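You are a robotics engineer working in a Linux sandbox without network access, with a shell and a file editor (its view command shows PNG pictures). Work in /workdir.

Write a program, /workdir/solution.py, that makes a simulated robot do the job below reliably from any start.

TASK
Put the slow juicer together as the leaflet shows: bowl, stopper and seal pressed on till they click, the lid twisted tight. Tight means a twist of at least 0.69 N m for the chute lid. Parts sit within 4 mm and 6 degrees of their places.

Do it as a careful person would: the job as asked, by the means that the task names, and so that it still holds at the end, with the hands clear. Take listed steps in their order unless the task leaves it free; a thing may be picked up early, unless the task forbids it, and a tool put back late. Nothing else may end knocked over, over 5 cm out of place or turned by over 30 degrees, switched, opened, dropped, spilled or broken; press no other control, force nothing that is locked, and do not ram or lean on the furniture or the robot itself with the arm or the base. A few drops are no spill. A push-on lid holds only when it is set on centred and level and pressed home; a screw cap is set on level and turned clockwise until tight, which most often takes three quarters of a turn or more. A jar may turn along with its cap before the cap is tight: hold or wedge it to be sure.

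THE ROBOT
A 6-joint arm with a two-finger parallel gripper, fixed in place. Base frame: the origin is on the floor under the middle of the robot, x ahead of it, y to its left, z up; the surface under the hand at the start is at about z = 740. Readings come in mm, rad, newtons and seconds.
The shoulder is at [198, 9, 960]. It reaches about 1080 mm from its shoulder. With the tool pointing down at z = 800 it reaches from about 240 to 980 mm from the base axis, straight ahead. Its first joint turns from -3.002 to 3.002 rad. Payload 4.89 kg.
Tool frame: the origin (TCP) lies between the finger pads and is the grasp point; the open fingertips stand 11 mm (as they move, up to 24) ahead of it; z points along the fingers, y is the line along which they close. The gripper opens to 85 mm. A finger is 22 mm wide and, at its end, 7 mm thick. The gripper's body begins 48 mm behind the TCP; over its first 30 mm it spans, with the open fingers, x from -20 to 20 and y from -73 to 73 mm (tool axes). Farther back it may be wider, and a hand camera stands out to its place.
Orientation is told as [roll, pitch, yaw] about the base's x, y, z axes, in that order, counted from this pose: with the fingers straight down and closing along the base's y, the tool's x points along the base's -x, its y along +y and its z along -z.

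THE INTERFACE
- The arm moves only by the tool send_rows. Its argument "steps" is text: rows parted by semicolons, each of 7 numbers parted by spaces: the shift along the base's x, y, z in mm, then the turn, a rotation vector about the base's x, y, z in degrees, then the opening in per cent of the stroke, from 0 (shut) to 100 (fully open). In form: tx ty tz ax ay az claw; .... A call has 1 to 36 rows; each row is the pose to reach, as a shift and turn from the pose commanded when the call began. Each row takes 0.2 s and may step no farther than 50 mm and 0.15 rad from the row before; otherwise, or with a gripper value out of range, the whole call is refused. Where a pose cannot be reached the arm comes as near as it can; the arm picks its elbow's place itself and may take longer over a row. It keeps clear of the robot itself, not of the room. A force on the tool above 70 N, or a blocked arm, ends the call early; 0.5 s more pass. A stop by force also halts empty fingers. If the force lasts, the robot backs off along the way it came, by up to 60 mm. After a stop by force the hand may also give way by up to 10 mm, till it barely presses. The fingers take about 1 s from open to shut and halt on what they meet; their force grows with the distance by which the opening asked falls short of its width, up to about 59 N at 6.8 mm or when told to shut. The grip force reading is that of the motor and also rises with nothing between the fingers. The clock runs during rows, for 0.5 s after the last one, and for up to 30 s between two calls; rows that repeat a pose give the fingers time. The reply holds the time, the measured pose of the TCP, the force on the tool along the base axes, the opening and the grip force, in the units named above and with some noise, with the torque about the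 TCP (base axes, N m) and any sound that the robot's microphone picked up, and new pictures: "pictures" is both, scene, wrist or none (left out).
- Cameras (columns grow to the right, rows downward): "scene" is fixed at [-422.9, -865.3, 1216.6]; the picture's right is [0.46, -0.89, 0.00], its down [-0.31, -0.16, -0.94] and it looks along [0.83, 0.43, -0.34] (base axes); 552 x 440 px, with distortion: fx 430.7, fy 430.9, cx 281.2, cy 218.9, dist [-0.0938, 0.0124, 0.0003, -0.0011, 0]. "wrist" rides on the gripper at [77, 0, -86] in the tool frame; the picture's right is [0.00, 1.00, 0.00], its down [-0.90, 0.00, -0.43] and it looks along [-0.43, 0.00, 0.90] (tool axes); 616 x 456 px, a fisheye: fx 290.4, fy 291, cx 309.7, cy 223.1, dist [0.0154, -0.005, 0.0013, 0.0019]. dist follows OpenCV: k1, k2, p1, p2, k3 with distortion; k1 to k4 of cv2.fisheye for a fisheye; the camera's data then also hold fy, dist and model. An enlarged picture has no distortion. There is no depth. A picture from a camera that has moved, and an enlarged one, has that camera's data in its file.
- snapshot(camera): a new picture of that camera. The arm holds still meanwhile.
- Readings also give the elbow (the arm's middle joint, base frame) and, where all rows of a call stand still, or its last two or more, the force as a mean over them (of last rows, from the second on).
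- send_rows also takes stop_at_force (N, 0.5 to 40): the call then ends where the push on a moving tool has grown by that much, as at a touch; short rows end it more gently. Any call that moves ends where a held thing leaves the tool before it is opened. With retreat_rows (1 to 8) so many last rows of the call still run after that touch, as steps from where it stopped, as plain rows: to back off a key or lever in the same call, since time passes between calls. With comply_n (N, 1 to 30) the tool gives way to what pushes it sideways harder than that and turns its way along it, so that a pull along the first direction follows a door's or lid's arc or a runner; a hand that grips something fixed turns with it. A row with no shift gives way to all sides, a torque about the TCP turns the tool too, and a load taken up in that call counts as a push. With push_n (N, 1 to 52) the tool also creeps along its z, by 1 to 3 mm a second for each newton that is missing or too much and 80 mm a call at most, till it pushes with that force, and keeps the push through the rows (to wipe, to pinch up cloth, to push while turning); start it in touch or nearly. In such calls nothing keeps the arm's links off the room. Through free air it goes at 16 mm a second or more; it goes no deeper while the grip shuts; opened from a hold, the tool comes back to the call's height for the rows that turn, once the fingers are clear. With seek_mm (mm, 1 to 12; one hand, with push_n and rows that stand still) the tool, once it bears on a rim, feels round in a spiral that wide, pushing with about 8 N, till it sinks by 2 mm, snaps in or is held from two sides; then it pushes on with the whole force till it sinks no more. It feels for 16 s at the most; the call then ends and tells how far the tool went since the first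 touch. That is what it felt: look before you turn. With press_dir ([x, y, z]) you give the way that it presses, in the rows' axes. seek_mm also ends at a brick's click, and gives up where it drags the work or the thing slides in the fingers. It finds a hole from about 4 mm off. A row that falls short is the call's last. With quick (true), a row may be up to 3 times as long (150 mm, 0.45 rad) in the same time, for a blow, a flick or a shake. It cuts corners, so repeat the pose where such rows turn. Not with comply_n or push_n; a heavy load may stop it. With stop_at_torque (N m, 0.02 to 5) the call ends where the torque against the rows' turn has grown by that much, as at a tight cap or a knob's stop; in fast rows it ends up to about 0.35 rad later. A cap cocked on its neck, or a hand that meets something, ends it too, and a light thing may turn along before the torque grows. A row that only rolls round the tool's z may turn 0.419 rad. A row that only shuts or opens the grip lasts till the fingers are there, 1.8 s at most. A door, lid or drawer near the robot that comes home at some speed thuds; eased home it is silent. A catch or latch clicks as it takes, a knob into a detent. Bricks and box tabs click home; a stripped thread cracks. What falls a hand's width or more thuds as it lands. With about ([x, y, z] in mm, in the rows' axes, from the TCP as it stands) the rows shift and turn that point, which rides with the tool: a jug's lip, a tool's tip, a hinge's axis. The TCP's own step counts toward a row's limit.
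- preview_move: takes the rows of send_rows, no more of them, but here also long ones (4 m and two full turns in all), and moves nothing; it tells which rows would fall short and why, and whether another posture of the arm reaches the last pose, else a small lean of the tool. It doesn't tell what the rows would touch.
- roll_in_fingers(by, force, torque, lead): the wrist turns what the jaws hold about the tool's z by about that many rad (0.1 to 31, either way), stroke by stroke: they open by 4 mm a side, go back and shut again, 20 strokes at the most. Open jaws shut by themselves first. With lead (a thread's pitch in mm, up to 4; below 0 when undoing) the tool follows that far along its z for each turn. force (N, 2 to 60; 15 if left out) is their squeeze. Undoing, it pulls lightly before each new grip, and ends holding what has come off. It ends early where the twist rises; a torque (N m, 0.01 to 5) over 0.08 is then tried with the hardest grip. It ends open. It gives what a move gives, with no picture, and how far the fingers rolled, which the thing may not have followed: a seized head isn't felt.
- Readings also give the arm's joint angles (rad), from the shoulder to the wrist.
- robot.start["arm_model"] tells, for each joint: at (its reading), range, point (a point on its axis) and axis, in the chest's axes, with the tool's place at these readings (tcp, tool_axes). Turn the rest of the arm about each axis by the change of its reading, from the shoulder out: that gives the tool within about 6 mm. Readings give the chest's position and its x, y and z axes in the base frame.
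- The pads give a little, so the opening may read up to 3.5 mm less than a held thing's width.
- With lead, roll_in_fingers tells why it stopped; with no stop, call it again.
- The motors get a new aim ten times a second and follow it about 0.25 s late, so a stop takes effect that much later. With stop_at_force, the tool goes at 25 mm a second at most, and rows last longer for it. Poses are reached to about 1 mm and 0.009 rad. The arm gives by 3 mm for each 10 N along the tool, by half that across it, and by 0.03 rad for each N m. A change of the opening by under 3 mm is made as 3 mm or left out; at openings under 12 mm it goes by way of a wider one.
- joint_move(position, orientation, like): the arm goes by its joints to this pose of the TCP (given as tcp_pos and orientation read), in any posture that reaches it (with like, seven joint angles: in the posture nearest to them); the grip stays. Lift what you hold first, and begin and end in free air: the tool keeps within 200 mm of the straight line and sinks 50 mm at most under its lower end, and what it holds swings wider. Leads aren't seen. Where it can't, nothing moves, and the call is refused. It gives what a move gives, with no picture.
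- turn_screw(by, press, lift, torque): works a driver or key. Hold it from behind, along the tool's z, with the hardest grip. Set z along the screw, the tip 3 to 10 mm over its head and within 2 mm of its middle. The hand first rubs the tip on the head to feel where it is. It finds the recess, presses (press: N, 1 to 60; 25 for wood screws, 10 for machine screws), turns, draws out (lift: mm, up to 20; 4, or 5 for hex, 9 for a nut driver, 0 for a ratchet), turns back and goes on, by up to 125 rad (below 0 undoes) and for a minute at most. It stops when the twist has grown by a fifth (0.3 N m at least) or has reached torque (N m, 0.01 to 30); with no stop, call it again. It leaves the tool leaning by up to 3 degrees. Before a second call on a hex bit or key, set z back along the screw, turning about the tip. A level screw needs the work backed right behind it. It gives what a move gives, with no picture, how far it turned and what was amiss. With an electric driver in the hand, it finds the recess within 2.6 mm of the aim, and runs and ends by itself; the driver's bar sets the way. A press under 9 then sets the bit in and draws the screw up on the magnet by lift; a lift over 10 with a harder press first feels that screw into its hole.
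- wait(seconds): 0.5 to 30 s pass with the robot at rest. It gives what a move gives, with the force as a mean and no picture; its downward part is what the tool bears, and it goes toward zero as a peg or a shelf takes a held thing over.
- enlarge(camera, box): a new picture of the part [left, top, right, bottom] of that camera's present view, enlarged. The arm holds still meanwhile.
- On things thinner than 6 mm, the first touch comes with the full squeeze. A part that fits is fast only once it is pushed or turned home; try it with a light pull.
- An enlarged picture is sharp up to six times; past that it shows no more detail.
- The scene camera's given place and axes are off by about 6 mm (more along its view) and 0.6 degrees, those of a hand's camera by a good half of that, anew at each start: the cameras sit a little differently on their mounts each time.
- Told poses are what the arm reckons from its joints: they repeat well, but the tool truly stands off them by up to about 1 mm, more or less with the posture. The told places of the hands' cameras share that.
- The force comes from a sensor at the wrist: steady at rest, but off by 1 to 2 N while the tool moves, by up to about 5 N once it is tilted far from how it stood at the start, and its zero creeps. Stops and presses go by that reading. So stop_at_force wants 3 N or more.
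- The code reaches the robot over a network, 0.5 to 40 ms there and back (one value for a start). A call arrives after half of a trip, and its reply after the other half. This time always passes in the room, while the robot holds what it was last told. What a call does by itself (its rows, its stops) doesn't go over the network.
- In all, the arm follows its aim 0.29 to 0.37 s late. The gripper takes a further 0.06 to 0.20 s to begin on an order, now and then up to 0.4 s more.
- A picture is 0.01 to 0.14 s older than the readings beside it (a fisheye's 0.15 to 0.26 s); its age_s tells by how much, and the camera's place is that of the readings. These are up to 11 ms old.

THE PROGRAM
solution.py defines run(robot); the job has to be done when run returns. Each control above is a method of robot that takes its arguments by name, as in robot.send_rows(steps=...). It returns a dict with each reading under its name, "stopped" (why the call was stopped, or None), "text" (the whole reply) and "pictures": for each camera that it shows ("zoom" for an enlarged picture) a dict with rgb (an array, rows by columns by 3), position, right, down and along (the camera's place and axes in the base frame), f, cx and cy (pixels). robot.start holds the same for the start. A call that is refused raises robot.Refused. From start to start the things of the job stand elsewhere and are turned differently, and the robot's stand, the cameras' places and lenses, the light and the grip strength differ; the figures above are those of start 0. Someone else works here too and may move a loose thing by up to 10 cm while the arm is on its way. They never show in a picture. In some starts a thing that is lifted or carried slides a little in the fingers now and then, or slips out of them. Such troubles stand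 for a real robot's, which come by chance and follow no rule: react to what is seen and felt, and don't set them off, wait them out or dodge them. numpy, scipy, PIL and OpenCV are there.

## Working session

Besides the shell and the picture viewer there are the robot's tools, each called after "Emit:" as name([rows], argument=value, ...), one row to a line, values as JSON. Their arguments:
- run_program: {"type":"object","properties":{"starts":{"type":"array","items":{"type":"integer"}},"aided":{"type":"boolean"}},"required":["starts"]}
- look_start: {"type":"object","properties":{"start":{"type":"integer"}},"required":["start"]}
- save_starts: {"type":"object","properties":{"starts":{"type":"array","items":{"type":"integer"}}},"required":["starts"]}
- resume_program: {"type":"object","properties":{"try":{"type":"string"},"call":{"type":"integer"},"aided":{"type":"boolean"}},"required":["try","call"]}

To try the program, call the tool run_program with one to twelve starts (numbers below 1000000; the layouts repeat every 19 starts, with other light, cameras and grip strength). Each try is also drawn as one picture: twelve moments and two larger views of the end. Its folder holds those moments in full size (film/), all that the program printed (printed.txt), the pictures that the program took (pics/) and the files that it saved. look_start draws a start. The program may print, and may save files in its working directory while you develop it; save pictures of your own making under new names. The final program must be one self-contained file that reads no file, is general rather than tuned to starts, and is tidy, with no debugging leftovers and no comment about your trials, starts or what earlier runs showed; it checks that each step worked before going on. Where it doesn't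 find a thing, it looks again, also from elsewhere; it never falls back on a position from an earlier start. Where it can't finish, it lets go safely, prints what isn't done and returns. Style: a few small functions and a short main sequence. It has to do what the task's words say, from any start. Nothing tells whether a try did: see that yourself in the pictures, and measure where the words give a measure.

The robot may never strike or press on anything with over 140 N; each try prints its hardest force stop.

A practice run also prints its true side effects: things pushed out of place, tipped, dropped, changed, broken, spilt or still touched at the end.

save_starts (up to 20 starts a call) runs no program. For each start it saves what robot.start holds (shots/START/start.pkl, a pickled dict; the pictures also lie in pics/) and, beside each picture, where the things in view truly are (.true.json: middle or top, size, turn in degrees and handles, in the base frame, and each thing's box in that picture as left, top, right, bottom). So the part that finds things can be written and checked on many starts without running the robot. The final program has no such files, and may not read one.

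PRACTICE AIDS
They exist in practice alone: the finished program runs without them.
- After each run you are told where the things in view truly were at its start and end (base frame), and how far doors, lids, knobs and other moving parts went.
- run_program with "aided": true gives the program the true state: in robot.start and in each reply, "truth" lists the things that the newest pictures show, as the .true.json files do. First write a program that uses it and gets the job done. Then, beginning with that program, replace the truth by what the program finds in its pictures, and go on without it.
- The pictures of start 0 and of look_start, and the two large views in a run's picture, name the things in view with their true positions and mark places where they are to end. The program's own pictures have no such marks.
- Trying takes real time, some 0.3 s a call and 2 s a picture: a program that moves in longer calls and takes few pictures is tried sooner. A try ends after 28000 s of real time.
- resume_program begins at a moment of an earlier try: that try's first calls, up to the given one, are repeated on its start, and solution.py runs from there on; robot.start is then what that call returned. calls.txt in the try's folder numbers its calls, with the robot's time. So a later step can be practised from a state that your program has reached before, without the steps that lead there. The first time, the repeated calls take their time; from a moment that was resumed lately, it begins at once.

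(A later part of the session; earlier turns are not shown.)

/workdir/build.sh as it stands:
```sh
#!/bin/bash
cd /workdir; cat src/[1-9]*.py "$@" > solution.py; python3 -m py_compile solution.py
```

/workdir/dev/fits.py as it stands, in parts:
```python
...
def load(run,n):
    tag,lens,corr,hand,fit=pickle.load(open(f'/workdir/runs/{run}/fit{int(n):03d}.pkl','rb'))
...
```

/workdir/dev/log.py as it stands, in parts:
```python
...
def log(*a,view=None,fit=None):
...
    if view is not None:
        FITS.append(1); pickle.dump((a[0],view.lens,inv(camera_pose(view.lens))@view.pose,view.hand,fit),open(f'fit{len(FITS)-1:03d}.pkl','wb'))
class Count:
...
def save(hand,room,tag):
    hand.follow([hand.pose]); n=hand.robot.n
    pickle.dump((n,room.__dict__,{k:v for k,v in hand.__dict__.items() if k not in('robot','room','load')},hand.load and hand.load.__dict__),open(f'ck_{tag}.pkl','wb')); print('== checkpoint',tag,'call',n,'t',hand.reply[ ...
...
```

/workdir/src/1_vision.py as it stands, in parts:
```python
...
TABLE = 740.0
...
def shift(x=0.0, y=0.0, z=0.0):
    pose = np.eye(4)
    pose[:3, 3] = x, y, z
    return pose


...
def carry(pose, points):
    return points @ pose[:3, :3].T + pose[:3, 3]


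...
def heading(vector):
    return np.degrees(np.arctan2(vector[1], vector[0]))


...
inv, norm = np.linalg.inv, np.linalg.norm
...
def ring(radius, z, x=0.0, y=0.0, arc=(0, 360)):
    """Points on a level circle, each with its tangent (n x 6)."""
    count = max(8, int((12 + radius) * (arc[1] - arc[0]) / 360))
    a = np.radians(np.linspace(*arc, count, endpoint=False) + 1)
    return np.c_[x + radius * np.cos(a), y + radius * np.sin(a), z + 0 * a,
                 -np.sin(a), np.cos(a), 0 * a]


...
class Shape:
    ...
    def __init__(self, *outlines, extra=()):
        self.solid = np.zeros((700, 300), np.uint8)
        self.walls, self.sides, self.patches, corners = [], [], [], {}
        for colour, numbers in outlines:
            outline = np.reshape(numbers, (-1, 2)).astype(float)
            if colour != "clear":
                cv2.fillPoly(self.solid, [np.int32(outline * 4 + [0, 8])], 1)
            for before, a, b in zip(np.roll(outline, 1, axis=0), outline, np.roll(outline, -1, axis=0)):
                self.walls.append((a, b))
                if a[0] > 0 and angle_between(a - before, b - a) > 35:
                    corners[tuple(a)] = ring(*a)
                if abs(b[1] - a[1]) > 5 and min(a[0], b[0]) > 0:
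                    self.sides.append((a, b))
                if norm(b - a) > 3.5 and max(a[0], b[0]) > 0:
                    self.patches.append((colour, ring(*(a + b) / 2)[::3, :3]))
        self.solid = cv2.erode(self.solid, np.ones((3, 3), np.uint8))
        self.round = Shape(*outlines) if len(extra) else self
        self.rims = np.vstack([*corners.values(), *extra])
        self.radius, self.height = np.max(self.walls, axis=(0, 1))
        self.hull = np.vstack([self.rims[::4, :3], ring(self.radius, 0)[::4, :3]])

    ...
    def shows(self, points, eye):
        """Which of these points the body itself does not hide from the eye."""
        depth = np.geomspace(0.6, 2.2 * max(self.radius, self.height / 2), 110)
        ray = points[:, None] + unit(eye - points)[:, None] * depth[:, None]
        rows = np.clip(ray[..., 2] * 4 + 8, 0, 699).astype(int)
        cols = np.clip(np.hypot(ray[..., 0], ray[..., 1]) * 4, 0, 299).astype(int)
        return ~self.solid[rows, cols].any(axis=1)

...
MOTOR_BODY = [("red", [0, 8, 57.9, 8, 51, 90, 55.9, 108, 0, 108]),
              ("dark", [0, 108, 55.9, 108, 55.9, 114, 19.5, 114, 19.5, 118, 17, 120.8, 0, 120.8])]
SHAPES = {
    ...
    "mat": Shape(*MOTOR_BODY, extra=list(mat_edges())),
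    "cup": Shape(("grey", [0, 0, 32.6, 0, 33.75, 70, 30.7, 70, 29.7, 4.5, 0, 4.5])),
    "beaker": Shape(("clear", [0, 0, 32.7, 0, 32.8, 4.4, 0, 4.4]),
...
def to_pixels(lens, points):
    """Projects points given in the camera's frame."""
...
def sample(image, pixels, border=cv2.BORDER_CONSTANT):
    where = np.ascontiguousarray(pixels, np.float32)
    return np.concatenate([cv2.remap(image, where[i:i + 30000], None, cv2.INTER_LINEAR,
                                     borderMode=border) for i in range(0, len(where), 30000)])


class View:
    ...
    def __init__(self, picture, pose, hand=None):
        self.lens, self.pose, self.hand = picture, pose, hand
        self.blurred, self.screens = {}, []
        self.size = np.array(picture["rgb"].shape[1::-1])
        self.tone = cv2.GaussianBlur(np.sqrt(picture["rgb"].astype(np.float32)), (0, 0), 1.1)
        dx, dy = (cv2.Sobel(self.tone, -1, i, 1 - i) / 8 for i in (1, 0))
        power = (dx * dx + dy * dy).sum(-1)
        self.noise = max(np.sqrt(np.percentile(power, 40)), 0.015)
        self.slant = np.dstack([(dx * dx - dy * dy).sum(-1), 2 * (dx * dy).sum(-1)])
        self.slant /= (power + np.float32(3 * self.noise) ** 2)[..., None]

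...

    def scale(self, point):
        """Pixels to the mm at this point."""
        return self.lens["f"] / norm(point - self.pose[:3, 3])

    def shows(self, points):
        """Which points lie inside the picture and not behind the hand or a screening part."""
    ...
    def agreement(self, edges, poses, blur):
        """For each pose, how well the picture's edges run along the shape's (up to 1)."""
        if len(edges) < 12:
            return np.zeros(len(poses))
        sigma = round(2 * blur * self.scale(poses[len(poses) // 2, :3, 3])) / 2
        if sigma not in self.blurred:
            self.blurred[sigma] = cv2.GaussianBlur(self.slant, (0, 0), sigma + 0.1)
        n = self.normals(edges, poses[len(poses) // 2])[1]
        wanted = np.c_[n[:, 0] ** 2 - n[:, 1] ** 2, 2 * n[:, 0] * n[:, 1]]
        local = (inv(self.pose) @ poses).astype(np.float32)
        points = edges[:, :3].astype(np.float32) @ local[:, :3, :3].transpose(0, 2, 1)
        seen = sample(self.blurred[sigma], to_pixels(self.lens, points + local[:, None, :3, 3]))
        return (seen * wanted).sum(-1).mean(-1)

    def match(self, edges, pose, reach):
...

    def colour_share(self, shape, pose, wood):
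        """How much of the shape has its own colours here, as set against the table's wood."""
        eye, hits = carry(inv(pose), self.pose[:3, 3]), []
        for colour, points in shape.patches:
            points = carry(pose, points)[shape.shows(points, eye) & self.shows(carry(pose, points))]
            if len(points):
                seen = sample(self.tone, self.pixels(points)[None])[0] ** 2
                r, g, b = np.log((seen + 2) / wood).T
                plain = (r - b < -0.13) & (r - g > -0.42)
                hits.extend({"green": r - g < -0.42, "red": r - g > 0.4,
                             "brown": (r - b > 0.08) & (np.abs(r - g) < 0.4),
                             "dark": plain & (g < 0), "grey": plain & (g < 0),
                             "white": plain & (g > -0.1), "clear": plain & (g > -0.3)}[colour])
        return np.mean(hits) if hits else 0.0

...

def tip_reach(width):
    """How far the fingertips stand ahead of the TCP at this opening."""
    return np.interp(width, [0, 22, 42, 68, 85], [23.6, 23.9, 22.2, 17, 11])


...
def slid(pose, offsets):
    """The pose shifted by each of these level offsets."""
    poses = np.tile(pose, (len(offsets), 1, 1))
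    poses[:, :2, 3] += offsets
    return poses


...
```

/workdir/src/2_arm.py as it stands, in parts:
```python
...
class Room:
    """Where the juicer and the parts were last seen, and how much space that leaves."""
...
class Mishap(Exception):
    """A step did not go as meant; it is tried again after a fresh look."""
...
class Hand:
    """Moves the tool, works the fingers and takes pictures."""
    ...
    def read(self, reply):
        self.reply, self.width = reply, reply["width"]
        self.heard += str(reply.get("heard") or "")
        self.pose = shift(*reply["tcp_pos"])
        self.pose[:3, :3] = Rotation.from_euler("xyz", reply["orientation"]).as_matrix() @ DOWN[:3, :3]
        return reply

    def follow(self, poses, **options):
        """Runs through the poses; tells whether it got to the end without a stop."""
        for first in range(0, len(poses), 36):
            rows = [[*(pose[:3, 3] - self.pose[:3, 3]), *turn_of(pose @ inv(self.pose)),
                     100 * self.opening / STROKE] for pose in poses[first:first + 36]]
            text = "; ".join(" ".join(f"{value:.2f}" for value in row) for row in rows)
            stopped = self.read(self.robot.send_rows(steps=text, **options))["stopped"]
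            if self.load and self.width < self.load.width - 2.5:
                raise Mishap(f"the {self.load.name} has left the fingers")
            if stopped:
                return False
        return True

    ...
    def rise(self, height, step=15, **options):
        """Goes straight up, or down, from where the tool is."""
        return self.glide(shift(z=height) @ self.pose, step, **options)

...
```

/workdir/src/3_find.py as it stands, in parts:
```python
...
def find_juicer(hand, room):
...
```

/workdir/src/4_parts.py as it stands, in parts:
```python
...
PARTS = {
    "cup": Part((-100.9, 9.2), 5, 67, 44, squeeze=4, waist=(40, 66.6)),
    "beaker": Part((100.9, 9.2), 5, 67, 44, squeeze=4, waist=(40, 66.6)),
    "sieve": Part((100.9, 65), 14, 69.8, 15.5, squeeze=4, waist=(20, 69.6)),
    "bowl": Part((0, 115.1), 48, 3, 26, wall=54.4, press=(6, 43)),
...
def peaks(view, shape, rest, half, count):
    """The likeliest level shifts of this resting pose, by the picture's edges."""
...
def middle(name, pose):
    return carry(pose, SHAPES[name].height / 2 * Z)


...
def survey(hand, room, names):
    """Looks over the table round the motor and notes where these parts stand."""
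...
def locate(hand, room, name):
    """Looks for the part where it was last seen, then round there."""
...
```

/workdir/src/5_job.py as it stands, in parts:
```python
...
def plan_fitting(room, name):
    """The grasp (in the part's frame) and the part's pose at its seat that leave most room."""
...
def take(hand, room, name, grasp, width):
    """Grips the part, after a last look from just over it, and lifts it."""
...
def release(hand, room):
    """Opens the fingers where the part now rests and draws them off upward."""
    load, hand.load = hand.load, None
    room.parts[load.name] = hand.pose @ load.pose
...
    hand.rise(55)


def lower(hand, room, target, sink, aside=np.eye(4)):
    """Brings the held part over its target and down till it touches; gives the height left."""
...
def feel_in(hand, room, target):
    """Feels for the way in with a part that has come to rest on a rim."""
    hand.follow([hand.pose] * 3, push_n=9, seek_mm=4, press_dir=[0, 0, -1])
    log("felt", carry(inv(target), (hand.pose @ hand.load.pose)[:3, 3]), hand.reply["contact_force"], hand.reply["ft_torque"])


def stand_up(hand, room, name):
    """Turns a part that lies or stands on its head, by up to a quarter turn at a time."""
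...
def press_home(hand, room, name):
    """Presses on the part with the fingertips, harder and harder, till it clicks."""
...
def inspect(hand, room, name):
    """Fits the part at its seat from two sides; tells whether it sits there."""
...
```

```bash
cd /workdir; cat src/4_parts.py src/5_job.py dev/log.py dev/e3.py
```

```text
# ----------------------------------------------------------- finding the parts

@dataclass
class Part:
    """Where a part belongs on the motor, and how the fingers take it."""
    seat: tuple         # x and z of its foot in the motor's frame
    sink: float         # how far it goes down from first entering to its seat
    width: float        # of what the fingers close on
    tips: float         # height of the fingertips over its foot
    wall: float = 0.0   # radius of the wall that is pinched; 0 where it is taken across
    squeeze: float = 8  # by how much the opening asked falls short of the width
    waist: tuple = ()   # height and width where it is taken to be turned over
    press: tuple = ()   # height of the face and opening of the fingers that click it home


PARTS = {
    "cup": Part((-100.9, 9.2), 5, 67, 44, squeeze=4, waist=(40, 66.6)),
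    "beaker": Part((100.9, 9.2), 5, 67, 44, squeeze=4, waist=(40, 66.6)),
    "sieve": Part((100.9, 65), 14, 69.8, 15.5, squeeze=4, waist=(20, 69.6)),
    "bowl": Part((0, 115.1), 48, 3, 26, wall=54.4, press=(6, 43)),
    "stopper": Part((84.7, 126.6), 14, 21.8, 16, squeeze=5, waist=(16.8, 21.8), press=(28, 0)),
    "seal": Part((0, 121.8), 42, 26, 4.5, squeeze=2.3, waist=(1.5, 47.7), press=(3, 32)),
    "frame": Part((0, 121.1), 46, 5, 48.5, wall=48.8),
    "basket": Part((0, 121.1), 60, 3, 62, wall=43.05, waist=(12, 73)),
    "auger": Part((0, 135), 58, 13.8, 46, waist=(20, 46)),
    "lid": Part((0, 156), 38, 44, 68, waist=(66, 44)),
    "hopper": Part((0, 238), 14, 3, 35.5, wall=44.1, waist=(7, 52)),
    "pusher": Part((0, 204), 52, 27.6, 75, waist=(36, 35.4)),
}
ON_TABLE = [4, 4, 0, 0, 0, 0]
SURE = 0.4


def peaks(view, shape, rest, half, count):
    """The likeliest level shifts of this resting pose, by the picture's edges."""
    step = float(np.clip(half / 60, 1.5, 3))
    offsets = grid(span(half, step), span(half, step))
    edges = shape.edges(carry(inv(rest), view.pose[:3, 3]))
    scores = view.agreement(edges[::1 + len(edges) // 110], slid(rest, offsets), step / 2)
    for _ in range(count):
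        best = offsets[scores.argmax()]
        scores[norm(offsets - best, axis=1) < 12] = -1
        yield slid(rest, best[None])[0]


def best_spin(view, shape, pose, half):
    """The pose turned about its own axis till the edges that tell its turn fit best."""
    keys = shape.rims[len(shape.round.rims):]

    def support(pose):
        eye = carry(inv(pose), view.pose[:3, 3])
        seen = keys[view.shows(carry(pose, keys[:, :3])) & shape.shows(keys[:, :3], eye)]
        return view.agreement(seen, pose[None], 0.6)[0] * len(seen)
    return max((pose @ turn(a * Z) for a in span(half, 1.25)), key=support) if len(keys) else pose


def pin_down(view, shape, pose):
    """Fits a part on the table that is known to within a few mm."""
    upright = shift(*pose[:3, 3])
    pose = best_of(view, shape.round, slid(pose, grid(span(4, 0.8), span(4, 0.8))), 0.5)
    if abs(pose[2, 2]) < 0.9:
        pose = best_turned(view, shape, pose, span(12, 3), grid(span(6, 1), span(6, 1)), 0.7)
    elif shape.round is not shape:
        pose = best_spin(view, shape, pose, 180)
    else:
        return refine([view], shape, pose, ON_TABLE)
    return refine([view], shape, pose, [4, 4, 0, 0, 0, 2], upright)


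def sightings(view, name, rests, half, wood):
    """Rated poses of the part round these resting poses, the best first."""
    shape = SHAPES[name]
    rough = [pose for rest in rests for pose in peaks(view, shape.round, rest, half, 1 if half < 30 else 4)]
    rough.sort(key=lambda pose: -view.rating(shape.round, pose, wood))
    poses = [pin_down(view, shape, pose) for pose in rough[:2]]
    return sorted(((view.rating(shape, pose, wood), pose) for pose in poses), key=lambda s: -s[0])


def middle(name, pose):
    return carry(pose, SHAPES[name].height / 2 * Z)


def taken(room, name, pose):
    """Whether another part is known to stand at this spot of the table."""
    return any(norm(middle(name, pose) - middle(other, at)) < 0.8 * SHAPES[other].radius
               for other, at in room.parts.items() if other != name)


def survey(hand, room, names):
    """Looks over the table round the motor and notes where these parts stand."""
    spots = [room.motor @ shift(x, y) for x, y in
             ((260, -140), (260, 130), (0, 170), (-260, 160), (-260, -140), (0, -170))]
    views = [hand.look(carry(spot, 30 * Z), 200, 430) for spot in spots]
    room.wood = np.median([view.tone[::9, ::9] ** 2 + 2 for view in views], axis=(0, 1, 2))
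    found = []
    for name, (view, spot) in itertools.product(names, zip(views, spots)):
        rest = spot @ SHAPES[name].rests()[-1 if name == "stopper" else 0]
        found += [(rating, name, pose) for rating, pose in sightings(view, name, [rest], 230, room.wood)]
    for rating, name, pose in sorted(found, key=lambda s: -s[0]):
        if rating > SURE and name not in room.parts and not taken(room, name, pose):
            room.parts[name] = pose
            log("survey", name, rating, middle(name, pose))


def all_rests(name, spot):
    """Every way in which the part can rest on the table at this spot."""
    return [shift(*spot[:2], TABLE) @ turn(yaw * Z) @ rest for rest in SHAPES[name].rests()
            for yaw in (np.arange(0, 360, 15) if abs(rest[2, 2]) < 0.9 else [0])]


def locate(hand, room, name):
    """Looks for the part where it was last seen, then round there."""
    spot = middle(name, room.parts.pop(name))
    for half, distance in ((35, 230), (130, 380)):
        view = hand.look(spot, half + SHAPES[name].radius + 25, distance)
        for rating, pose in sightings(view, name, all_rests(name, spot), half, room.wood):
            log("locate", name, rating, middle(name, pose), tilt_of(pose), view=view, fit=(name, pose))
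            if rating > SURE and not taken(room, name, pose):
                room.parts[name] = pose
                return
    raise Mishap(f"the {name} is not found")


# ------------------------------------------------------------ taking and placing

PAD = 4.0   # the point of the pads that bears on a part lies this far behind the fingertips


def corner_depth(lean):
    """How far the fingertip's lowest corner lies under that point when the tool leans."""
    return PAD * np.cos(np.radians(lean)) + 11 * abs(np.sin(np.radians(lean)))


def tool_at(point, yaw, lean, width):
    """The tool's pose with its pads on this point."""
    return shift(*point) @ turn(yaw * Z) @ turn(lean * Y) @ DOWN @ shift(z=PAD - tip_reach(width))


def raised(pose, height):
    return shift(z=height) @ pose


def open_for(width):
    return min(STROKE, width + 26)


def let_go_for(width):
    return min(STROKE, width + 14)


def seat_of(room, name):
    x, z = PARTS[name].seat
    return room.motor @ shift(x, 0, z)


def awkwardness(room, name, tools, width, rise):
    """A cost for tool poses with little space round them or with the last joint near its end."""
    spaces = np.min([room.spaces(raised(tools, h), hand_balls(width), [name]) for h in (0, rise / 2, rise)], axis=0)
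    fingers, rest = spaces[:, :FINGER_BALLS].min(axis=1), spaces[:, FINGER_BALLS:].min(axis=1)
    roll = np.abs(arm_posture(tools)[1])
    return (roll / 40 + np.maximum(0, roll - 140) / 2 + np.maximum(0, 8 - fingers) + 20 * np.maximum(0, -fingers)
            + np.maximum(0, 22 - rest) + 10 * np.maximum(0, 5 - rest))


def plan_fitting(room, name):
    """The grasp (in the part's frame) and the part's pose at its seat that leave most room."""
    part, shape, start = PARTS[name], SHAPES[name], room.parts[name]
    leans = (0, -8, -16, -24, -32, -40)
    choices = grid(np.arange(0, 360, 15), leans, (1, -1) if part.wall else (0,))
    grasps = np.array([turn(spin * Z) @ tool_at([0, side * part.wall, part.tips + corner_depth(lean)],
                                                0, lean, part.width) for spin, lean, side in choices])
    costs = awkwardness(room, name, start @ grasps, open_for(part.width), 70) + np.abs(choices[:, 1]) * 0.8
    if name == "bowl":
        costs += 40 * np.abs(np.sin(np.radians(choices[:, 0]))) ** 4
    seats = seat_of(room, name) @ np.array([turn(a * Z) for a in np.arange(0, 360 if shape.round is shape else 1, 15)])
    best = []
    for i in np.argsort(costs)[:12 if len(seats) > 1 else None]:
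        at_seat = awkwardness(room, name, seats @ grasps[i], let_go_for(part.width), part.sink + 15)
        best.append((costs[i] + at_seat.min(), grasps[i], seats[at_seat.argmin()]))
    total, grasp, seat = min(best, key=lambda plan: plan[0])
    log("plan", name, total, lean_and_yaw(start @ grasp), lean_and_yaw(seat @ grasp))
    if total > 1000:
        raise Mishap(f"the {name} is out of reach")
    return grasp, seat


def plan_turning(room, name):
    """A grasp, and the next resting pose toward upright to which the leaning hand can turn the part."""
    (height, width), start = PARTS[name].waist, room.parts[name]
    rest = [pose for pose in SHAPES[name].rests() if tilt_of(pose) < max(1, tilt_of(start) - 35)][-1]
    spot, yaws = shift(*middle(name, start)[:2], TABLE), np.array([turn(a * Z) for a in np.arange(0, 360, 15)])
    spins = yaws if start[2, 2] < -0.9 else [turn(heading(-start[2, :2]) * Z)]
    ends, best = spot @ yaws @ rest, []
    for spin, side, split in itertools.product(spins, (0, 180), span(15, 5)):
        slant = split - (tilt_of(start) + tilt_of(rest)) / 2
        depth = min(12, *((carry(pose, height * Z)[2] - TABLE - 1 - 11 * abs(np.sin(lean))) / np.cos(lean)
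                          for pose in (start, ends[0]) for lean in [np.radians(tilt_of(pose) + slant)]))
        grasp = shift(z=height) @ turn(slant * Y) @ turn(side * Z) @ DOWN @ shift(z=depth - tip_reach(width))
        if depth > 2:
            pick = start @ spin @ grasp
            costs = awkwardness(room, name, np.array([pick, *ends @ grasp]), open_for(width), 70)
            there = costs[1:] + np.abs(wrap(np.arange(0, 360, 15) - heading((start @ spin)[:3, 1]) + 90)) / 60
            best.append((costs[0] + there.min() - 5 * pick[2, 0], spin @ grasp, ends[there.argmin()] @ inv(spin)))
    total, grasp, end = min(best, key=lambda plan: plan[0])
    log("turning", name, total, lean_and_yaw(start @ grasp), lean_and_yaw(end @ grasp), tilt_of(start), tilt_of(end))
    return grasp, end


def see_again(hand, room, name, half):
    """Fits the part afresh from where the hand is; fails if it is no longer there."""
    shape, pose = SHAPES[name], room.parts[name]
    points = carry(pose, shape.hull)
    view = hand.picture(np.vstack([points + half * way for way in (X, -X, Y, -Y)]))
    rating, seen = sightings(view, name, [pose], half, room.wood)[0]
    log("see", name, rating, seen[:3, 3] - pose[:3, 3], norm(turn_of(seen @ inv(pose))), view=view, fit=(name, seen))
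    if rating < 0.75 * SURE or norm(turn_of(seen @ inv(pose))) > half:
        raise Mishap(f"the {name} is not where it was")
    room.parts[name] = seen


def gauge(hand, room, resting=False):
    """Measures where the part really sits in the fingers."""
    load, shape = hand.load, SHAPES[hand.load.name]
    points = carry(hand.pose @ load.pose, shape.hull)
    view = hand.picture(np.vstack([points + 8 * way for way in (X, -X, Y, -Y, -Z)]))
    tool = view.hand[0]
    pads = tool @ shift(z=tip_reach(hand.width) - 2 * PAD)
    starts = [tool @ load.pose]
    if not resting:
        moves = [shift(x, 0, z) @ turn(2 * a * Y) for x, z, a in grid(span(9, 1.5), span(15, 1.5), span(9, 1))]
        starts.append(best_of(view, shape.round, pads @ np.array(moves) @ inv(pads) @ starts[0], 0.8))
    slack = [1, 1, 1, 0.7, 1, 0.5]
    fits = [refine([view], shape.round, pose, slack, pads, (2.5, 1.5)) for pose in starts]
    fits = [refine([view], shape, best_spin(view, shape, pose, 25), slack, pads, (1.2, 0.8, 0.6)) for pose in fits]
    pose = max(fits, key=lambda fit: view.rating(shape, fit, room.wood) + 0.04 * (fit is fits[0]))
    rating, before = view.rating(shape, pose, room.wood), load.pose
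    if resting:
        level = slid(starts[0], [pose[:2, 3] - starts[0][:2, 3]])[0]
        load.bias = inv(pose) @ refine([view], shape, level, [2, 2, 0, 0.1, 0.1, 0.5])
    load.pose = inv(tool) @ pose @ load.bias
    log("gauge", load.name, rating, load.pose[:3, 3] - before[:3, 3], turn_of(load.pose @ inv(before)), hand.width,
        view=view, fit=(load.name, pose))


def take(hand, room, name, grasp, width):
    """Grips the part, after a last look from just over it, and lifts it."""
    hand.opening = open_for(width)
    hand.travel(raised(room.parts[name] @ grasp, 70))
    see_again(hand, room, name, 14)
    hand.settle(raised(room.parts[name] @ grasp, 45))
    if not hand.rise(-45, 6, stop_at_force=6):
        raise Mishap(f"the fingers met something over the {name}")
    see_again(hand, room, name, 5)
    hand.settle(room.parts[name] @ grasp)
    hand.fingers(width - PARTS[name].squeeze)
    log("grip", name, hand.width, hand.reply["finger_force"], hand.reply["contact_force"])
    hand.load = Load(name, inv(hand.pose) @ room.parts.pop(name), hand.width)
    gauge(hand, room, resting=True)
    hand.rise(70)


def release(hand, room):
    """Opens the fingers where the part now rests and draws them off upward."""
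    load, hand.load = hand.load, None
    room.parts[load.name] = hand.pose @ load.pose
    hand.fingers(let_go_for(load.width))
    hand.rise(55)


def lower(hand, room, target, sink, aside=np.eye(4)):
    """Brings the held part over its target and down till it touches; gives the height left."""
    hand.travel(aside @ raised(target @ inv(hand.load.pose), sink + 15))
    gauge(hand, room)
    goal = target @ inv(hand.load.pose)
    hand.settle(raised(goal, sink + 6), hand.load.pose[:3, 3])
    hand.rise(-sink - 12, 4, stop_at_force=5)
    log("lowered", carry(inv(target), (hand.pose @ hand.load.pose)[:3, 3]), hand.reply["contact_force"], bool(hand.reply["stopped"]))
    return hand.pose[2, 3] - goal[2, 3]


def feel_in(hand, room, target):
    """Feels for the way in with a part that has come to rest on a rim."""
    hand.follow([hand.pose] * 3, push_n=9, seek_mm=4, press_dir=[0, 0, -1])
    log("felt", carry(inv(target), (hand.pose @ hand.load.pose)[:3, 3]), hand.reply["contact_force"], hand.reply["ft_torque"])


def stand_up(hand, room, name):
    """Turns a part that lies or stands on its head, by up to a quarter turn at a time."""
    while tilt_of(room.parts[name]) > 20:
        grasp, end = plan_turning(room, name)
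        take(hand, room, name, grasp, PARTS[name].waist[1])
        lower(hand, room, end, 4)
        release(hand, room)
        locate(hand, room, name)


def press_home(hand, room, name):
    """Presses on the part with the fingertips, harder and harder, till it clicks."""
    height, hand.opening = PARTS[name].press
    face = carry(room.parts[name], (height + PAD) * Z)
    tools = np.array([tool_at(face, heading(-hand.pose[:3, 0]) + a, 0, hand.opening) for a in span(180, 15)])
    tool = tools[(awkwardness(room, name, tools, hand.opening, 50) + np.abs(span(180, 15)) / 30).argmin()]
    hand.fingers(hand.opening)
    hand.travel(raised(tool, 55))
    hand.settle(raised(tool, 12))
    hand.rise(-18, 4, stop_at_force=5)
    hand.heard = ""
    for force in (12, 20, 28, 36, 44, 52, 52):
        hand.follow([hand.pose] * 6, push_n=force)
        log("push", force, hand.pose[2, 3] - tool[2, 3], hand.reply["contact_force"], hand.reply["ft_torque"], hand.width)
        if "snap" in hand.heard:
            break
    hand.rise(65)


def inspect(hand, room, name):
    """Fits the part at its seat from two sides; tells whether it sits there."""
    shape, seat, guess = SHAPES[name], seat_of(room, name), room.parts[name]
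    yaw, views = heading(-hand.pose[:3, 0]), []
    for aside in (0, -80 if arm_posture(hand.pose[None])[1][0] < 0 else 80):
        hand.face(carry(seat, shape.height * Z), 150 + shape.radius, yaw + aside, -15)
        views.append(hand.picture(np.vstack([carry(seat, shape.hull) + 12 * way for way in (X, -X, Y, -Y, Z)])))
        views[-1].screens = [(SHAPES[other], pose) for other, pose in room.parts.items()
                             if other != name and norm(pose[:3, 3] - seat[:3, 3]) < 100]
    fits = [refine(views, shape, pose, [1.5, 1.5, 1.5, 1, 1, 0.5], reaches=(2.2, 1.5, 0.9, 0.6)) for pose in (seat, guess)]
    rating, pose = max(((np.mean([v.agreement(v.edges(shape, p), p[None], 0) for v in views]), p) for p in fits), key=lambda s: s[0])
    room.parts[name] = pose
    log("inspect", name, rating, carry(inv(seat_of(room, name)), pose[:3, 3]), tilt_of(pose), view=views[0], fit=(name, pose))
    log("inspect", view=views[1], fit=(name, pose))


import pickle, os
FITS=[]; QUIET=set()
def log(*a,view=None,fit=None):
    (print if a[0] not in QUIET else lambda *x,**k:None)(*[np.round(x,2).tolist() if isinstance(x,(np.ndarray,float,np.floating)) else x for x in a],*([f'#{len(FITS)}'] if view is not None else []),flush=True)
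    if view is not None:
        FITS.append(1); pickle.dump((a[0],view.lens,inv(camera_pose(view.lens))@view.pose,view.hand,fit),open(f'fit{len(FITS)-1:03d}.pkl','wb'))
class Count:
    def __init__(s,r): s.r=r; s.n=0; s.start=r.start; s.Refused=r.Refused
    def __getattr__(s,k):
        f=getattr(s.r,k)
        def g(**kw):
            s.n+=1; r=f(**kw)
            extra={a:b for a,b in r.items() if a not in KNOWN and 'times' not in a and 'stopped in row' not in a}
            if extra or (r['stopped'] and 'as much as was asked' not in r['stopped']): print('   !',s.n,k,r.get('t'),r['stopped'],extra)
            return r
        return g
KNOWN={'stopped','text','t','tcp_pos','orientation','contact_force','ft_torque','width','finger_force','joint angles','elbow','chest position','chest axes','pictures',"joints allow a turn about the tool's z of",'truth','taken','mean force'}
def save(hand,room,tag):
    hand.follow([hand.pose]); n=hand.robot.n
    pickle.dump((n,room.__dict__,{k:v for k,v in hand.__dict__.items() if k not in('robot','room','load')},hand.load and hand.load.__dict__),open(f'ck_{tag}.pkl','wb')); print('== checkpoint',tag,'call',n,'t',hand.reply['t'])
def restore(robot,path):
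    n,r,h,l=pickle.load(open(path,'rb')); room=Room(); room.__dict__.update(r); hand=Hand.__new__(Hand); hand.heard=''; hand.__dict__.update(h)
    hand.robot=Count(robot); hand.robot.n=n; hand.room=room; hand.load=l and Load(**l); hand.read(robot.start); return hand,room
def attempt(hand,room,name):
    stand_up(hand,room,name)
    grasp,seat=plan_fitting(room,name)
    take(hand,room,name,grasp,PARTS[name].width)
    if lower(hand,room,seat,PARTS[name].sink,shift(*-14*room.motor[:3,0]) if name=='cup' else np.eye(4))>3:
        save(hand,room,name+'_stuck'); feel_in(hand,room,seat)
    release(hand,room)
    if PARTS[name].press: press_home(hand,room,name)
    inspect(hand,room,name); save(hand,room,name)
def run(robot):
    hand,room=restore(robot,'/workdir/runs/025_start2/ck_bowl.pkl'); room.parts['bowl']=seat_of(room,'bowl')
    for name in list(PARTS)[4:9]: attempt(hand,room,name)
QUIET={'see','plan','turning'}
```

View /workdir/start0/pics/000_scene.png

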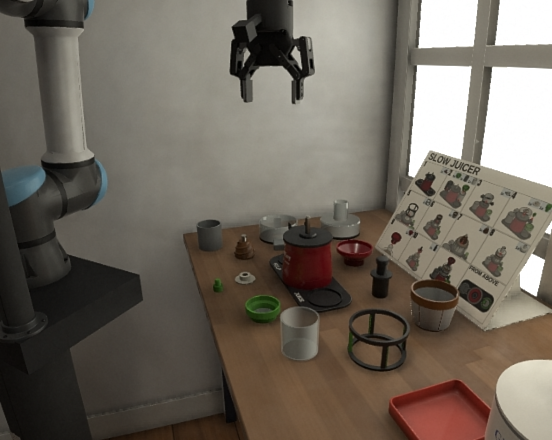

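```bash
cd /workdir; ls; ls runs pics | head -100; cat dev/quiet.sh dev/fits.py dev/viz.py dev/grid.py; cat runs/027_start2/printed.txt | cut -c1-220 | tail -30; nproc
```

```text
__pycache__
build.sh
dev
pics
runs
shots
solution.py
src
start0
pics:
g.png
g1.png
g2.png
scenes_a.png
scenes_b.png
wr_a.png
wr_b.png

runs:
001_start0
003_start2
004_start4
005_start2
006_start2
007_start2
008_start2
009_start2
010_start2
011_start2
012_start0
012_start1
012_start10
012_start11
012_start13
012_start14
012_start16
012_start17
012_start18
012_start3
012_start5
012_start9
013_start2
014_start2
015_start2
016_start2
017_start2
018_start2
019_start2
020_start2
021_start2
022_start2
023_start2
024_start2
025_start2
026_start2
027_start2
#!/bin/bash
# usage: quiet.sh RUN pattern-to-drop
grep -vE "^(${2:-see|survey|plan|inspect #|turning})" /workdir/runs/$1/printed.txt | cut -c1-${3:-150}
# usage: python dev/fits.py run n1 n2 ... [cols=3] [size=500]
exec(open('/workdir/dev/viz.py').read())
def load(run,n):
    tag,lens,corr,hand,fit=pickle.load(open(f'/workdir/runs/{run}/fit{int(n):03d}.pkl','rb'))
    return tag,View(lens,camera_pose(lens)@corr,hand),fit
if __name__=='__main__' and len(sys.argv)>2:
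    run=sys.argv[1]; ns=[a for a in sys.argv[2:] if '=' not in a]; o=dict(a.split('=') for a in sys.argv[2:] if '=' in a)
    ims=[]
    for n in ns:
        tag,v,fit=load(run,n); ims.append(draw(v,[fit] if fit and not o.get('raw') else [],int(o.get('size',500)),f'{n} {tag} {fit and fit[0]}'))
    sheet(ims,int(o.get('cols',3)))
import sys,pickle,json,glob,time,os; sys.path.insert(0,'/workdir')
import numpy as np,cv2
exec(''.join(open(f).read() for f in sorted(glob.glob('/workdir/src/[1-9]*.py'))))
def draw(view,items,size=None,text=None,rot=False):
    im=(255*(view.lens['rgb']/255.)**.7).astype(np.uint8)[:,:,::-1].copy()
    for name,pose in items:
        e=view.edges(SHAPES[name],pose)
        for u in view.pixels(carry(pose,e[:,:3])): cv2.circle(im,np.int32(u.round()),1,(255,255,0),-1)
    if rot: im=im[::-1,::-1].copy()
    if size: im=cv2.resize(im,(size,size),interpolation=cv2.INTER_AREA)
    if text: cv2.putText(im,text,(3,14),0,.45,(0,255,255),1)
    return im
def sheet(l,n,out='/workdir/pics/g.png'):
    l=list(l)
    while len(l)%n: l.append(np.zeros_like(l[0]))
    cv2.imwrite(out,np.vstack([np.hstack(l[i:i+n]) for i in range(0,len(l),n)]))
def truth(i):
    T={}
    for f in glob.glob(f'/workdir/shots/{i}/pics/*.true.json'):
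        for t in json.load(open(f))['things']:
            if t['name'].startswith(('chute','juice','pulp','froth','wiper','strainer','auger','hopper','pusher','spout','shaft')): T[t['name'].split()[-1]]=t
    return T
def tune(pairs,circles,reach=1.0,its=3):
    """pairs: (view,pose,shape); circles: (r,z,x,arc). prints refined r,z"""
    out=[]
    for r0,z0,x0,arc in circles:
        p=np.array([r0,z0,x0],float)
        for it in range(its):
            obs=[]
            for v,P,sh in pairs:
                e0=ring(r0,z0,x0,arc=arc); eye=carry(inv(P),v.pose[:3,3]); ok=sh.shows(e0[:,:3],eye)&v.shows(carry(P,e0[:,:3]))
                if ok.sum()<4: continue
                e0=e0[ok]; rad=unit((e0[:,:3]-[x0,0,0])*[1,1,0]); mk=lambda p,e0=e0,rad=rad:e0[:,:3]+rad*(p[0]-r0)+[p[2]-x0,0,p[1]-z0]
                obs.append((v,P,mk,*v.match(np.c_[mk(p),e0[:,3:]],P,reach*(1-.25*it))))
            if not obs: break
            f=lambda q:np.concatenate([((v.pixels(carry(P,mk(q)))-fd)*w).sum(1) for v,P,mk,fd,w in obs]+[(q-[r0,z0,x0])*[.3,.3,.3 if x0 else 100]])
            r=least_squares(f,p,loss='cauchy',f_scale=.2); p=r.x
        if obs:
            tr=np.concatenate([norm(w,axis=1)*v.scale(P[:3,3]) for v,P,mk,fd,w in obs])
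            out.append(f"({r0},{z0})->({p[0]:.2f},{p[1]:.2f}{f',x{p[2]:.2f}' if x0 else ''}) n{len(tr)} t{tr.mean():.2f} e{np.median(abs(r.fun)):.2f}")
    return out
import sys,cv2,numpy as np
# grid.py out ncols width rot files...
out,n,w,rot=sys.argv[1],int(sys.argv[2]),int(sys.argv[3]),int(sys.argv[4]); l=[]
for f in sys.argv[5:]:
    a=cv2.imread(f)
    if rot: a=a[::-1,::-1]
    h=int(w*456/616); s=min(w/a.shape[1],h/a.shape[0]); a=cv2.resize(a,None,fx=s,fy=s,interpolation=cv2.INTER_AREA if s<1 else cv2.INTER_CUBIC)
    b=np.zeros((h,w,3),np.uint8); b[:min(h,a.shape[0]),:min(w,a.shape[1])]=a[:h,:w]; cv2.putText(b,f.split('/')[-1][:-4][:24],(4,14),0,.45,(0,255,255),1); l.append(b)
while len(l)%n: l.append(np.zeros_like(l[0]))
cv2.imwrite(out,np.vstack([np.hstack(l[i:i+n]) for i in range(0,len(l),n)]))
grip stopper 20.7 21.0 [1.8, 0.4, -1.7]
gauge stopper 0.68 [-0.14, 0.91, -0.16] [-0.0, -0.0, -0.0] 20.7 #2
   ! 147 send_rows 296.2 stopped in row 6: the held thing left the tool; the commanded pose is now the measured one {}
Traceback (most recent call last):
  File "solution.py", line 1077, in run
    for name in list(PARTS)[4:9]: attempt(hand,room,name)
                                  ~~~~~~~^^^^^^^^^^^^^^^^
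  File "solution.py", line 1067, in attempt
    stand_up(hand,room,name)
    ~~~~~~~~^^^^^^^^^^^^^^^^
  File "solution.py", line 1002, in stand_up
    take(hand, room, name, grasp, PARTS[name].waist[1])
    ~~~~^^^^^^^^^^^^^^^^^^^^^^^^^^^^^^^^^^^^^^^^^^^^^^^
  File "solution.py", line 970, in take
    hand.rise(70)
    ~~~~~~~~~^^^^
  File "solution.py", line 584, in rise
    return self.glide(shift(z=height) @ self.pose, step, **options)
           ~~~~~~~~~~^^^^^^^^^^^^^^^^^^^^^^^^^^^^^^^^^^^^^^^^^^^^^^
  File "solution.py", line 568, in glide
    arrived = self.follow([*poses, poses[-1]], **options)
  File "solution.py", line 559, in follow
    raise Mishap(f"the {self.load.name} has left the fingers")
<run_path>.Mishap: the stopper has left the fingers
2
```

```bash
cd /workdir; python3 - <<'E'
import re
p='src/2_arm.py'; s=open(p).read()
s=s.replace('''            if self.load and self.width < self.load.width - 2.5:
                raise Mishap(f"the {self.load.name} has left the fingers")
''','''            if self.load and (self.width < self.load.width - 2.5 or "left the tool" in (stopped or "")):
                load, self.load = self.load, None
                self.room.parts[load.name] = self.pose @ load.pose
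                raise Mishap(f"the {load.name} has left the fingers")
''')
open(p,'w').write(s)
E
cat > dev/e3.py <<'E'
def attempt(hand,room,name):
    stand_up(hand,room,name)
    grasp,seat=plan_fitting(room,name)
    take(hand,room,name,grasp,PARTS[name].width)
    if lower(hand,room,seat,PARTS[name].sink,shift(*-14*room.motor[:3,0]) if name=='cup' else np.eye(4))>3:
        save(hand,room,name+'_stuck'); feel_in(hand,room,seat)
    release(hand,room)
    if PARTS[name].press: press_home(hand,room,name)
    inspect(hand,room,name); save(hand,room,name)
def persist(hand,room,name):
    for k in range(4):
        try:
            if k: locate(hand,room,name)
            return attempt(hand,room,name)
        except Mishap as e:
            print('MISHAP',e)
            if hand.load or name not in room.parts: raise
            hand.rise(40)
            room.parts[name]=shift(*middle(name,room.parts[name])[:2],TABLE)
    raise Mishap('gave up')
def run(robot):
    robot=Count(robot); room=Room(); hand=Hand(robot,room)
    find_juicer(hand,room); survey(hand,room,list(PARTS)); print(room.motor[:3,3],heading(room.motor[:3,0]),sorted(set(PARTS)-set(room.parts))); save(hand,room,'survey')
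    for name in list(PARTS)[:9]: persist(hand,room,name)
QUIET={'see','plan','turning','survey','push'}
E
./build.sh dev/log.py dev/e3.py
```

```text
(no output)
```

Emit:
run_program(starts=[4])

```text
start 4: the program crashed; ended at 271 s after 125 calls; force stops 0; side effects: none; picture: runs/028_start4/film.png
truly, at the start (base frame, mm): juice beaker middle [271.0, -563.0, 775.0], turned -120.0 degrees; pulp cup middle [646.0, -120.0, 775.0], turned -19.0 degrees; froth sieve middle [384.0, -466.0, 754.0], turned -138.0 degrees; wiper frame middle [409.0, -635.0, 770.0], turned -130.0 degrees; strainer basket middle [481.0, -760.0, 776.0], turned -11.0 degrees; auger middle [536.0, -295.0, 770.0], turned -58.0 degrees; hopper middle [704.0, -566.0, 762.0], turned 77.0 degrees; pusher middle [595.0, -656.0, 785.0], turned -159.0 degrees; juicer bowl middle [726.0, -289.0, 766.0], turned 141.0 degrees; spout stopper middle [420.0, -386.0, 754.0], turned 17.0 degrees; shaft seal middle [332.0, -394.0, 747.0], turned -153.0 degrees; chute lid middle [935.0, -543.0, 789.0], turned 78.0 degrees
truly, at the end (base frame, mm): juice beaker middle [501.0, -545.0, 784.0], turned -13.0 degrees; pulp cup middle [643.0, -403.0, 784.0], turned -154.0 degrees; froth sieve middle [501.0, -546.0, 819.0], turned -175.0 degrees; wiper frame middle [409.0, -635.0, 770.0], turned -130.0 degrees; strainer basket middle [481.0, -760.0, 776.0], turned -11.0 degrees; auger middle [536.0, -295.0, 770.0], turned -58.0 degrees; hopper middle [704.0, -566.0, 762.0], turned 77.0 degrees; pusher middle [595.0, -656.0, 785.0], turned -159.0 degrees; juicer bowl middle [572.0, -475.0, 881.0], turned -135.0 degrees; spout stopper middle [420.0, -386.0, 754.0], turned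 17.0 degrees; shaft seal middle [332.0, -394.0, 747.0], turned -153.0 degrees; chute lid middle [935.0, -543.0, 789.0], turned 78.0 degrees; juicer motor middle [573.0, -474.0, 821.0], turned -135.0 degrees; leaflet middle [720.0, -811.0, 873.0], turned -135.0 degrees
[ 571.94922757 -473.30682187  740.        ] -134.9876989806144 ['stopper']
== checkpoint survey call 29 t 94.2
grip cup 66.8 18.8 [0.5, 0.7, 3.7]
gauge cup 0.65 [0.29, 0.06, 0.0] [0.03, 0.11, -0.0] 66.8 #2
gauge cup 0.78 [-0.14, -0.06, 0.03] [-0.0, -0.08, -0.0] 66.8 #3
lowered [-0.82, -0.42, -0.23] [0.0, -0.1, 1.0] True
inspect cup 0.79 [0.8, 0.23, -0.64] 0.22 #4
inspect #5
== checkpoint cup call 52 t 135.8
grip beaker 66.8 19.1 [0.2, 0.0, 0.6]
gauge beaker 0.67 [0.38, 0.45, -0.0] [-0.04, 0.08, 0.0] 66.8 #8
gauge beaker 0.64 [0.06, 0.0, -0.03] [-0.0, 0.03, 0.0] 66.8 #9
lowered [0.32, -0.33, -0.07] [0.0, 0.4, 0.6] True
inspect beaker 0.72 [-0.29, 0.1, -0.42] 0.18 #10
inspect #11
== checkpoint beaker call 74 t 175.8
grip sieve 70.0 18.7 [0.0, -0.2, 0.9]
gauge sieve 0.79 [0.22, 0.28, 0.0] [-0.03, 0.22, 0.02] 70.0 #14
gauge sieve 0.78 [-0.02, -0.03, 0.0] [-0.01, -0.04, 0.02] 70.0 #15
lowered [0.44, 0.11, 0.59] [-0.2, -0.4, 1.1] True
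inspect sieve 0.84 [0.32, -0.46, -0.32] 0.06 #16
inspect #17
== checkpoint sieve call 97 t 210.8
grip bowl 4.0 36.7 [-0.6, 0.2, 0.0]
gauge bowl 0.49 [0.82, 0.52, 0.0] [-0.07, 0.12, 0.69] 4.0 #20
gauge bowl 0.64 [0.31, -0.14, 0.69] [-0.06, -0.27, -1.76] 3.6 #21
lowered [-0.25, 0.47, 1.63] [0.0, 0.2, 0.4] True
   ! 119 send_rows 261.1 None {'heard': 'snap'}
inspect bowl 0.69 [-0.0, 0.08, 0.35] 0.47 #22
inspect #23
== checkpoint bowl call 125 t 270.7
Traceback (most recent call last):
  File "solution.py", line 1091, in run
    for name in list(PARTS)[:9]: persist(hand,room,name)
                                 ~~~~~~~^^^^^^^^^^^^^^^^
  File "solution.py", line 1081, in persist
    return attempt(hand,room,name)
  File "solution.py", line 1069, in attempt
    stand_up(hand,room,name)
    ~~~~~~~~^^^^^^^^^^^^^^^^
  File "solution.py", line 1002, in stand_up
    while tilt_of(room.parts[name]) > 20:
                  ~~~~~~~~~~^^^^^^
KeyError: 'stopper'
```

```bash
cd /workdir; ls runs/028_start4/pics | head -40 | tr '\n' ' '; python dev/grid.py pics/g.png 3 560 0 $(ls runs/028_start4/pics/*zoom*.png | sed -n 8,13p)
```

```text
000_scene.json 000_scene.png 000_wrist.json 000_wrist.png 002_zoom.json 002_zoom.png 005_zoom.json 005_zoom.png 007_zoom.json 007_zoom.png 010_zoom.json 010_zoom.png 012_zoom.json 012_zoom.png 015_zoom.json 015_zoom.png 020_zoom.json 020_zoom.png 023_zoom.json 023_zoom.png 025_zoom.json 025_zoom.png 028_zoom.json 028_zoom.png 032_zoom.json 032_zoom.png 034_zoom.json 034_zoom.png 037_zoom.json 037_zoom.png 041_zoom.json 041_zoom.png 045_zoom.json 045_zoom.png 050_zoom.json 050_zoom.png 055_zoom.json 055_zoom.png 063_zoom.json 063_zoom.png 
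```

View /workdir/pics/g.png

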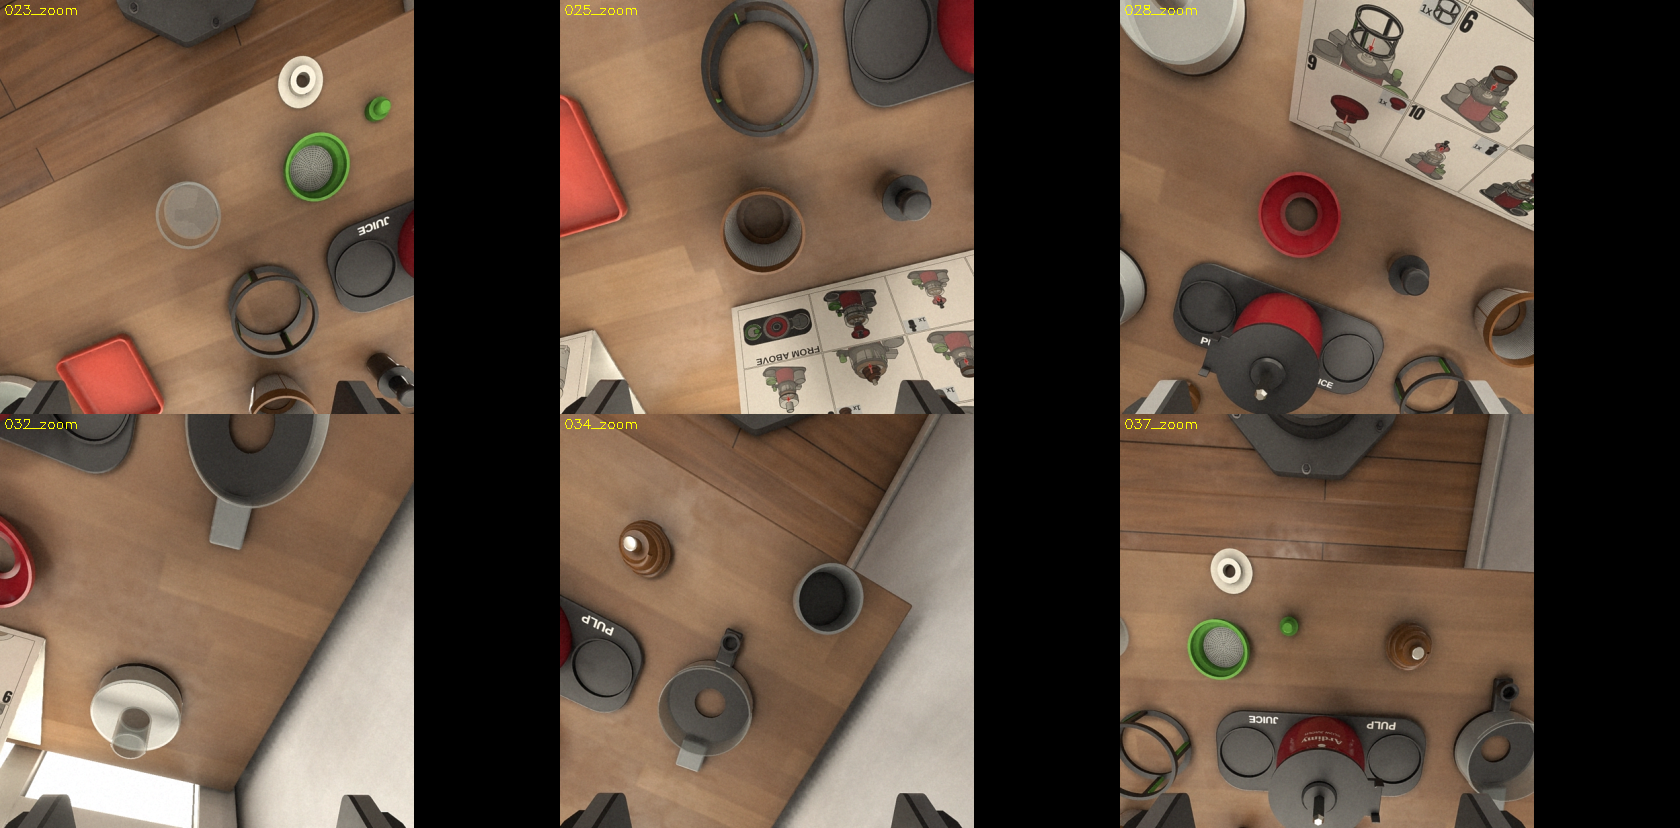

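```bash
cd /workdir; python3 - <<'E'
p='src/1_vision.py'; s=open(p).read()
a=s.index('    def colour_share('); b=s.index('def tip_reach(')
s=s[:a]+'''    def mask(self, colour, wood):
        """Where the picture has this colour, as set against the table's wood."""
        if not self.masks:
            r, g, b = np.moveaxis(np.log((self.tone ** 2 + 2) / wood), 2, 0)
            plain = (r - b < -0.13) & (r - g > -0.42)
            self.masks = {"green": r - g < -0.42, "red": r - g > 0.4,
                          "brown": (r - b > 0.08) & (np.abs(r - g) < 0.4), "dark": plain & (g < 0),
                          "white": plain & (g > -0.1), "clear": plain & (g > -0.3)}
        return self.masks[colour].astype(np.float32)

    def colouring(self, shape, poses, wood):
        """For each pose, how well the shape's colours are found in the picture (up to 1)."""
        pose, hits = poses[len(poses) // 2], [np.zeros((len(poses), 1))]
        eye = carry(inv(pose), self.pose[:3, 3])
        for colour, points in shape.patches.items():
            points = points[shape.shows(points, eye) & self.shows(carry(pose, points))]
            points = points[::1 + len(points) * len(poses) // 600000]
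            if len(points):
                hits.append(sample(self.mask(colour, wood), self.spread(points, poses)))
        return np.minimum(1.0, 0.3 + np.hstack(hits).mean(axis=1))

    def rating(self, shape, pose, wood):
        """How well the shape at this pose fits the picture, in edges and colours (up to 1)."""
        edges = self.edges(shape, pose)
        whole = len(edges) / len(shape.edges(carry(inv(pose), self.pose[:3, 3])))
        fit = self.agreement(edges, pose[None], 0) * self.colouring(shape, pose[None], wood)
        return fit[0] * min(1.0, whole / 0.6)


'''+s[b:]
s=s.replace('''        local = (inv(self.pose) @ poses).astype(np.float32)
        points = edges[:, :3].astype(np.float32) @ local[:, :3, :3].transpose(0, 2, 1)
        seen = sample(self.blurred[sigma], to_pixels(self.lens, points + local[:, None, :3, 3]))
        return (seen * wanted).sum(-1).mean(-1)
''','''        return (sample(self.blurred[sigma], self.spread(edges[:, :3], poses)) * wanted).sum(-1).mean(-1)
''')
s=s.replace('''    def scale(self, point):''','''    def spread(self, points, poses):
        """The pixels of a shape's points for each of its poses."""
        local = (inv(self.pose) @ poses).astype(np.float32)
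        turned = points.astype(np.float32) @ local[:, :3, :3].transpose(0, 2, 1)
        return to_pixels(self.lens, turned + local[:, None, :3, 3])

    def scale(self, point):''')
s=s.replace("self.blurred, self.screens = {}, []","self.blurred, self.masks, self.screens = {}, {}, []")
s=s.replace("self.walls, self.sides, self.patches, corners = [], [], [], {}","self.walls, self.sides, self.patches, corners = [], [], {}, {}")
s=s.replace("self.patches.append((colour, ring(*(a + b) / 2)[::3, :3]))","self.patches[colour] = np.vstack([*self.patches.get(colour, []), *ring(*(a + b) / 2)[::3, :3]])")
s=s.replace('("grey", [','("dark", [')
open(p,'w').write(s)
p='src/4_parts.py'; s=open(p).read()
s=s.replace('''def peaks(view, shape, rest, half, count):
    """The likeliest level shifts of this resting pose, by the picture's edges."""''','''def peaks(view, shape, rest, half, count, wood):
    """The likeliest level shifts of this resting pose, by the picture's edges and colours."""''')
s=s.replace('''    scores = view.agreement(edges[::1 + len(edges) // 110], slid(rest, offsets), step / 2)
''','''    poses = slid(rest, offsets)
    scores = view.agreement(edges[::1 + len(edges) // 110], poses, step / 2) * view.colouring(shape, poses, wood)
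''')
s=s.replace("1 if half < 30 else 4)]","1 if half < 30 else 4, wood)]")
open(p,'w').write(s)
E
cat > dev/e1.py <<'E'
def run(robot):
    robot=Count(robot); room=Room(); hand=Hand(robot,room)
    find_juicer(hand,room)
    look=hand.look; V=[]
    def keep(*a,**k):
        v=look(*a,**k); V.append((v.lens,v.pose,v.hand)); return v
    hand.look=keep
    survey(hand,room,list(PARTS)); del hand.look
    pickle.dump((room.motor,V),open('survey.pkl','wb'))
    print(np.round(room.motor[:3,3],1),round(heading(room.motor[:3,0]),1),'missing',sorted(set(PARTS)-set(room.parts))); save(hand,room,'survey')
QUIET={'survey'}
E
./build.sh dev/log.py dev/e1.py
```

```text
(no output)
```

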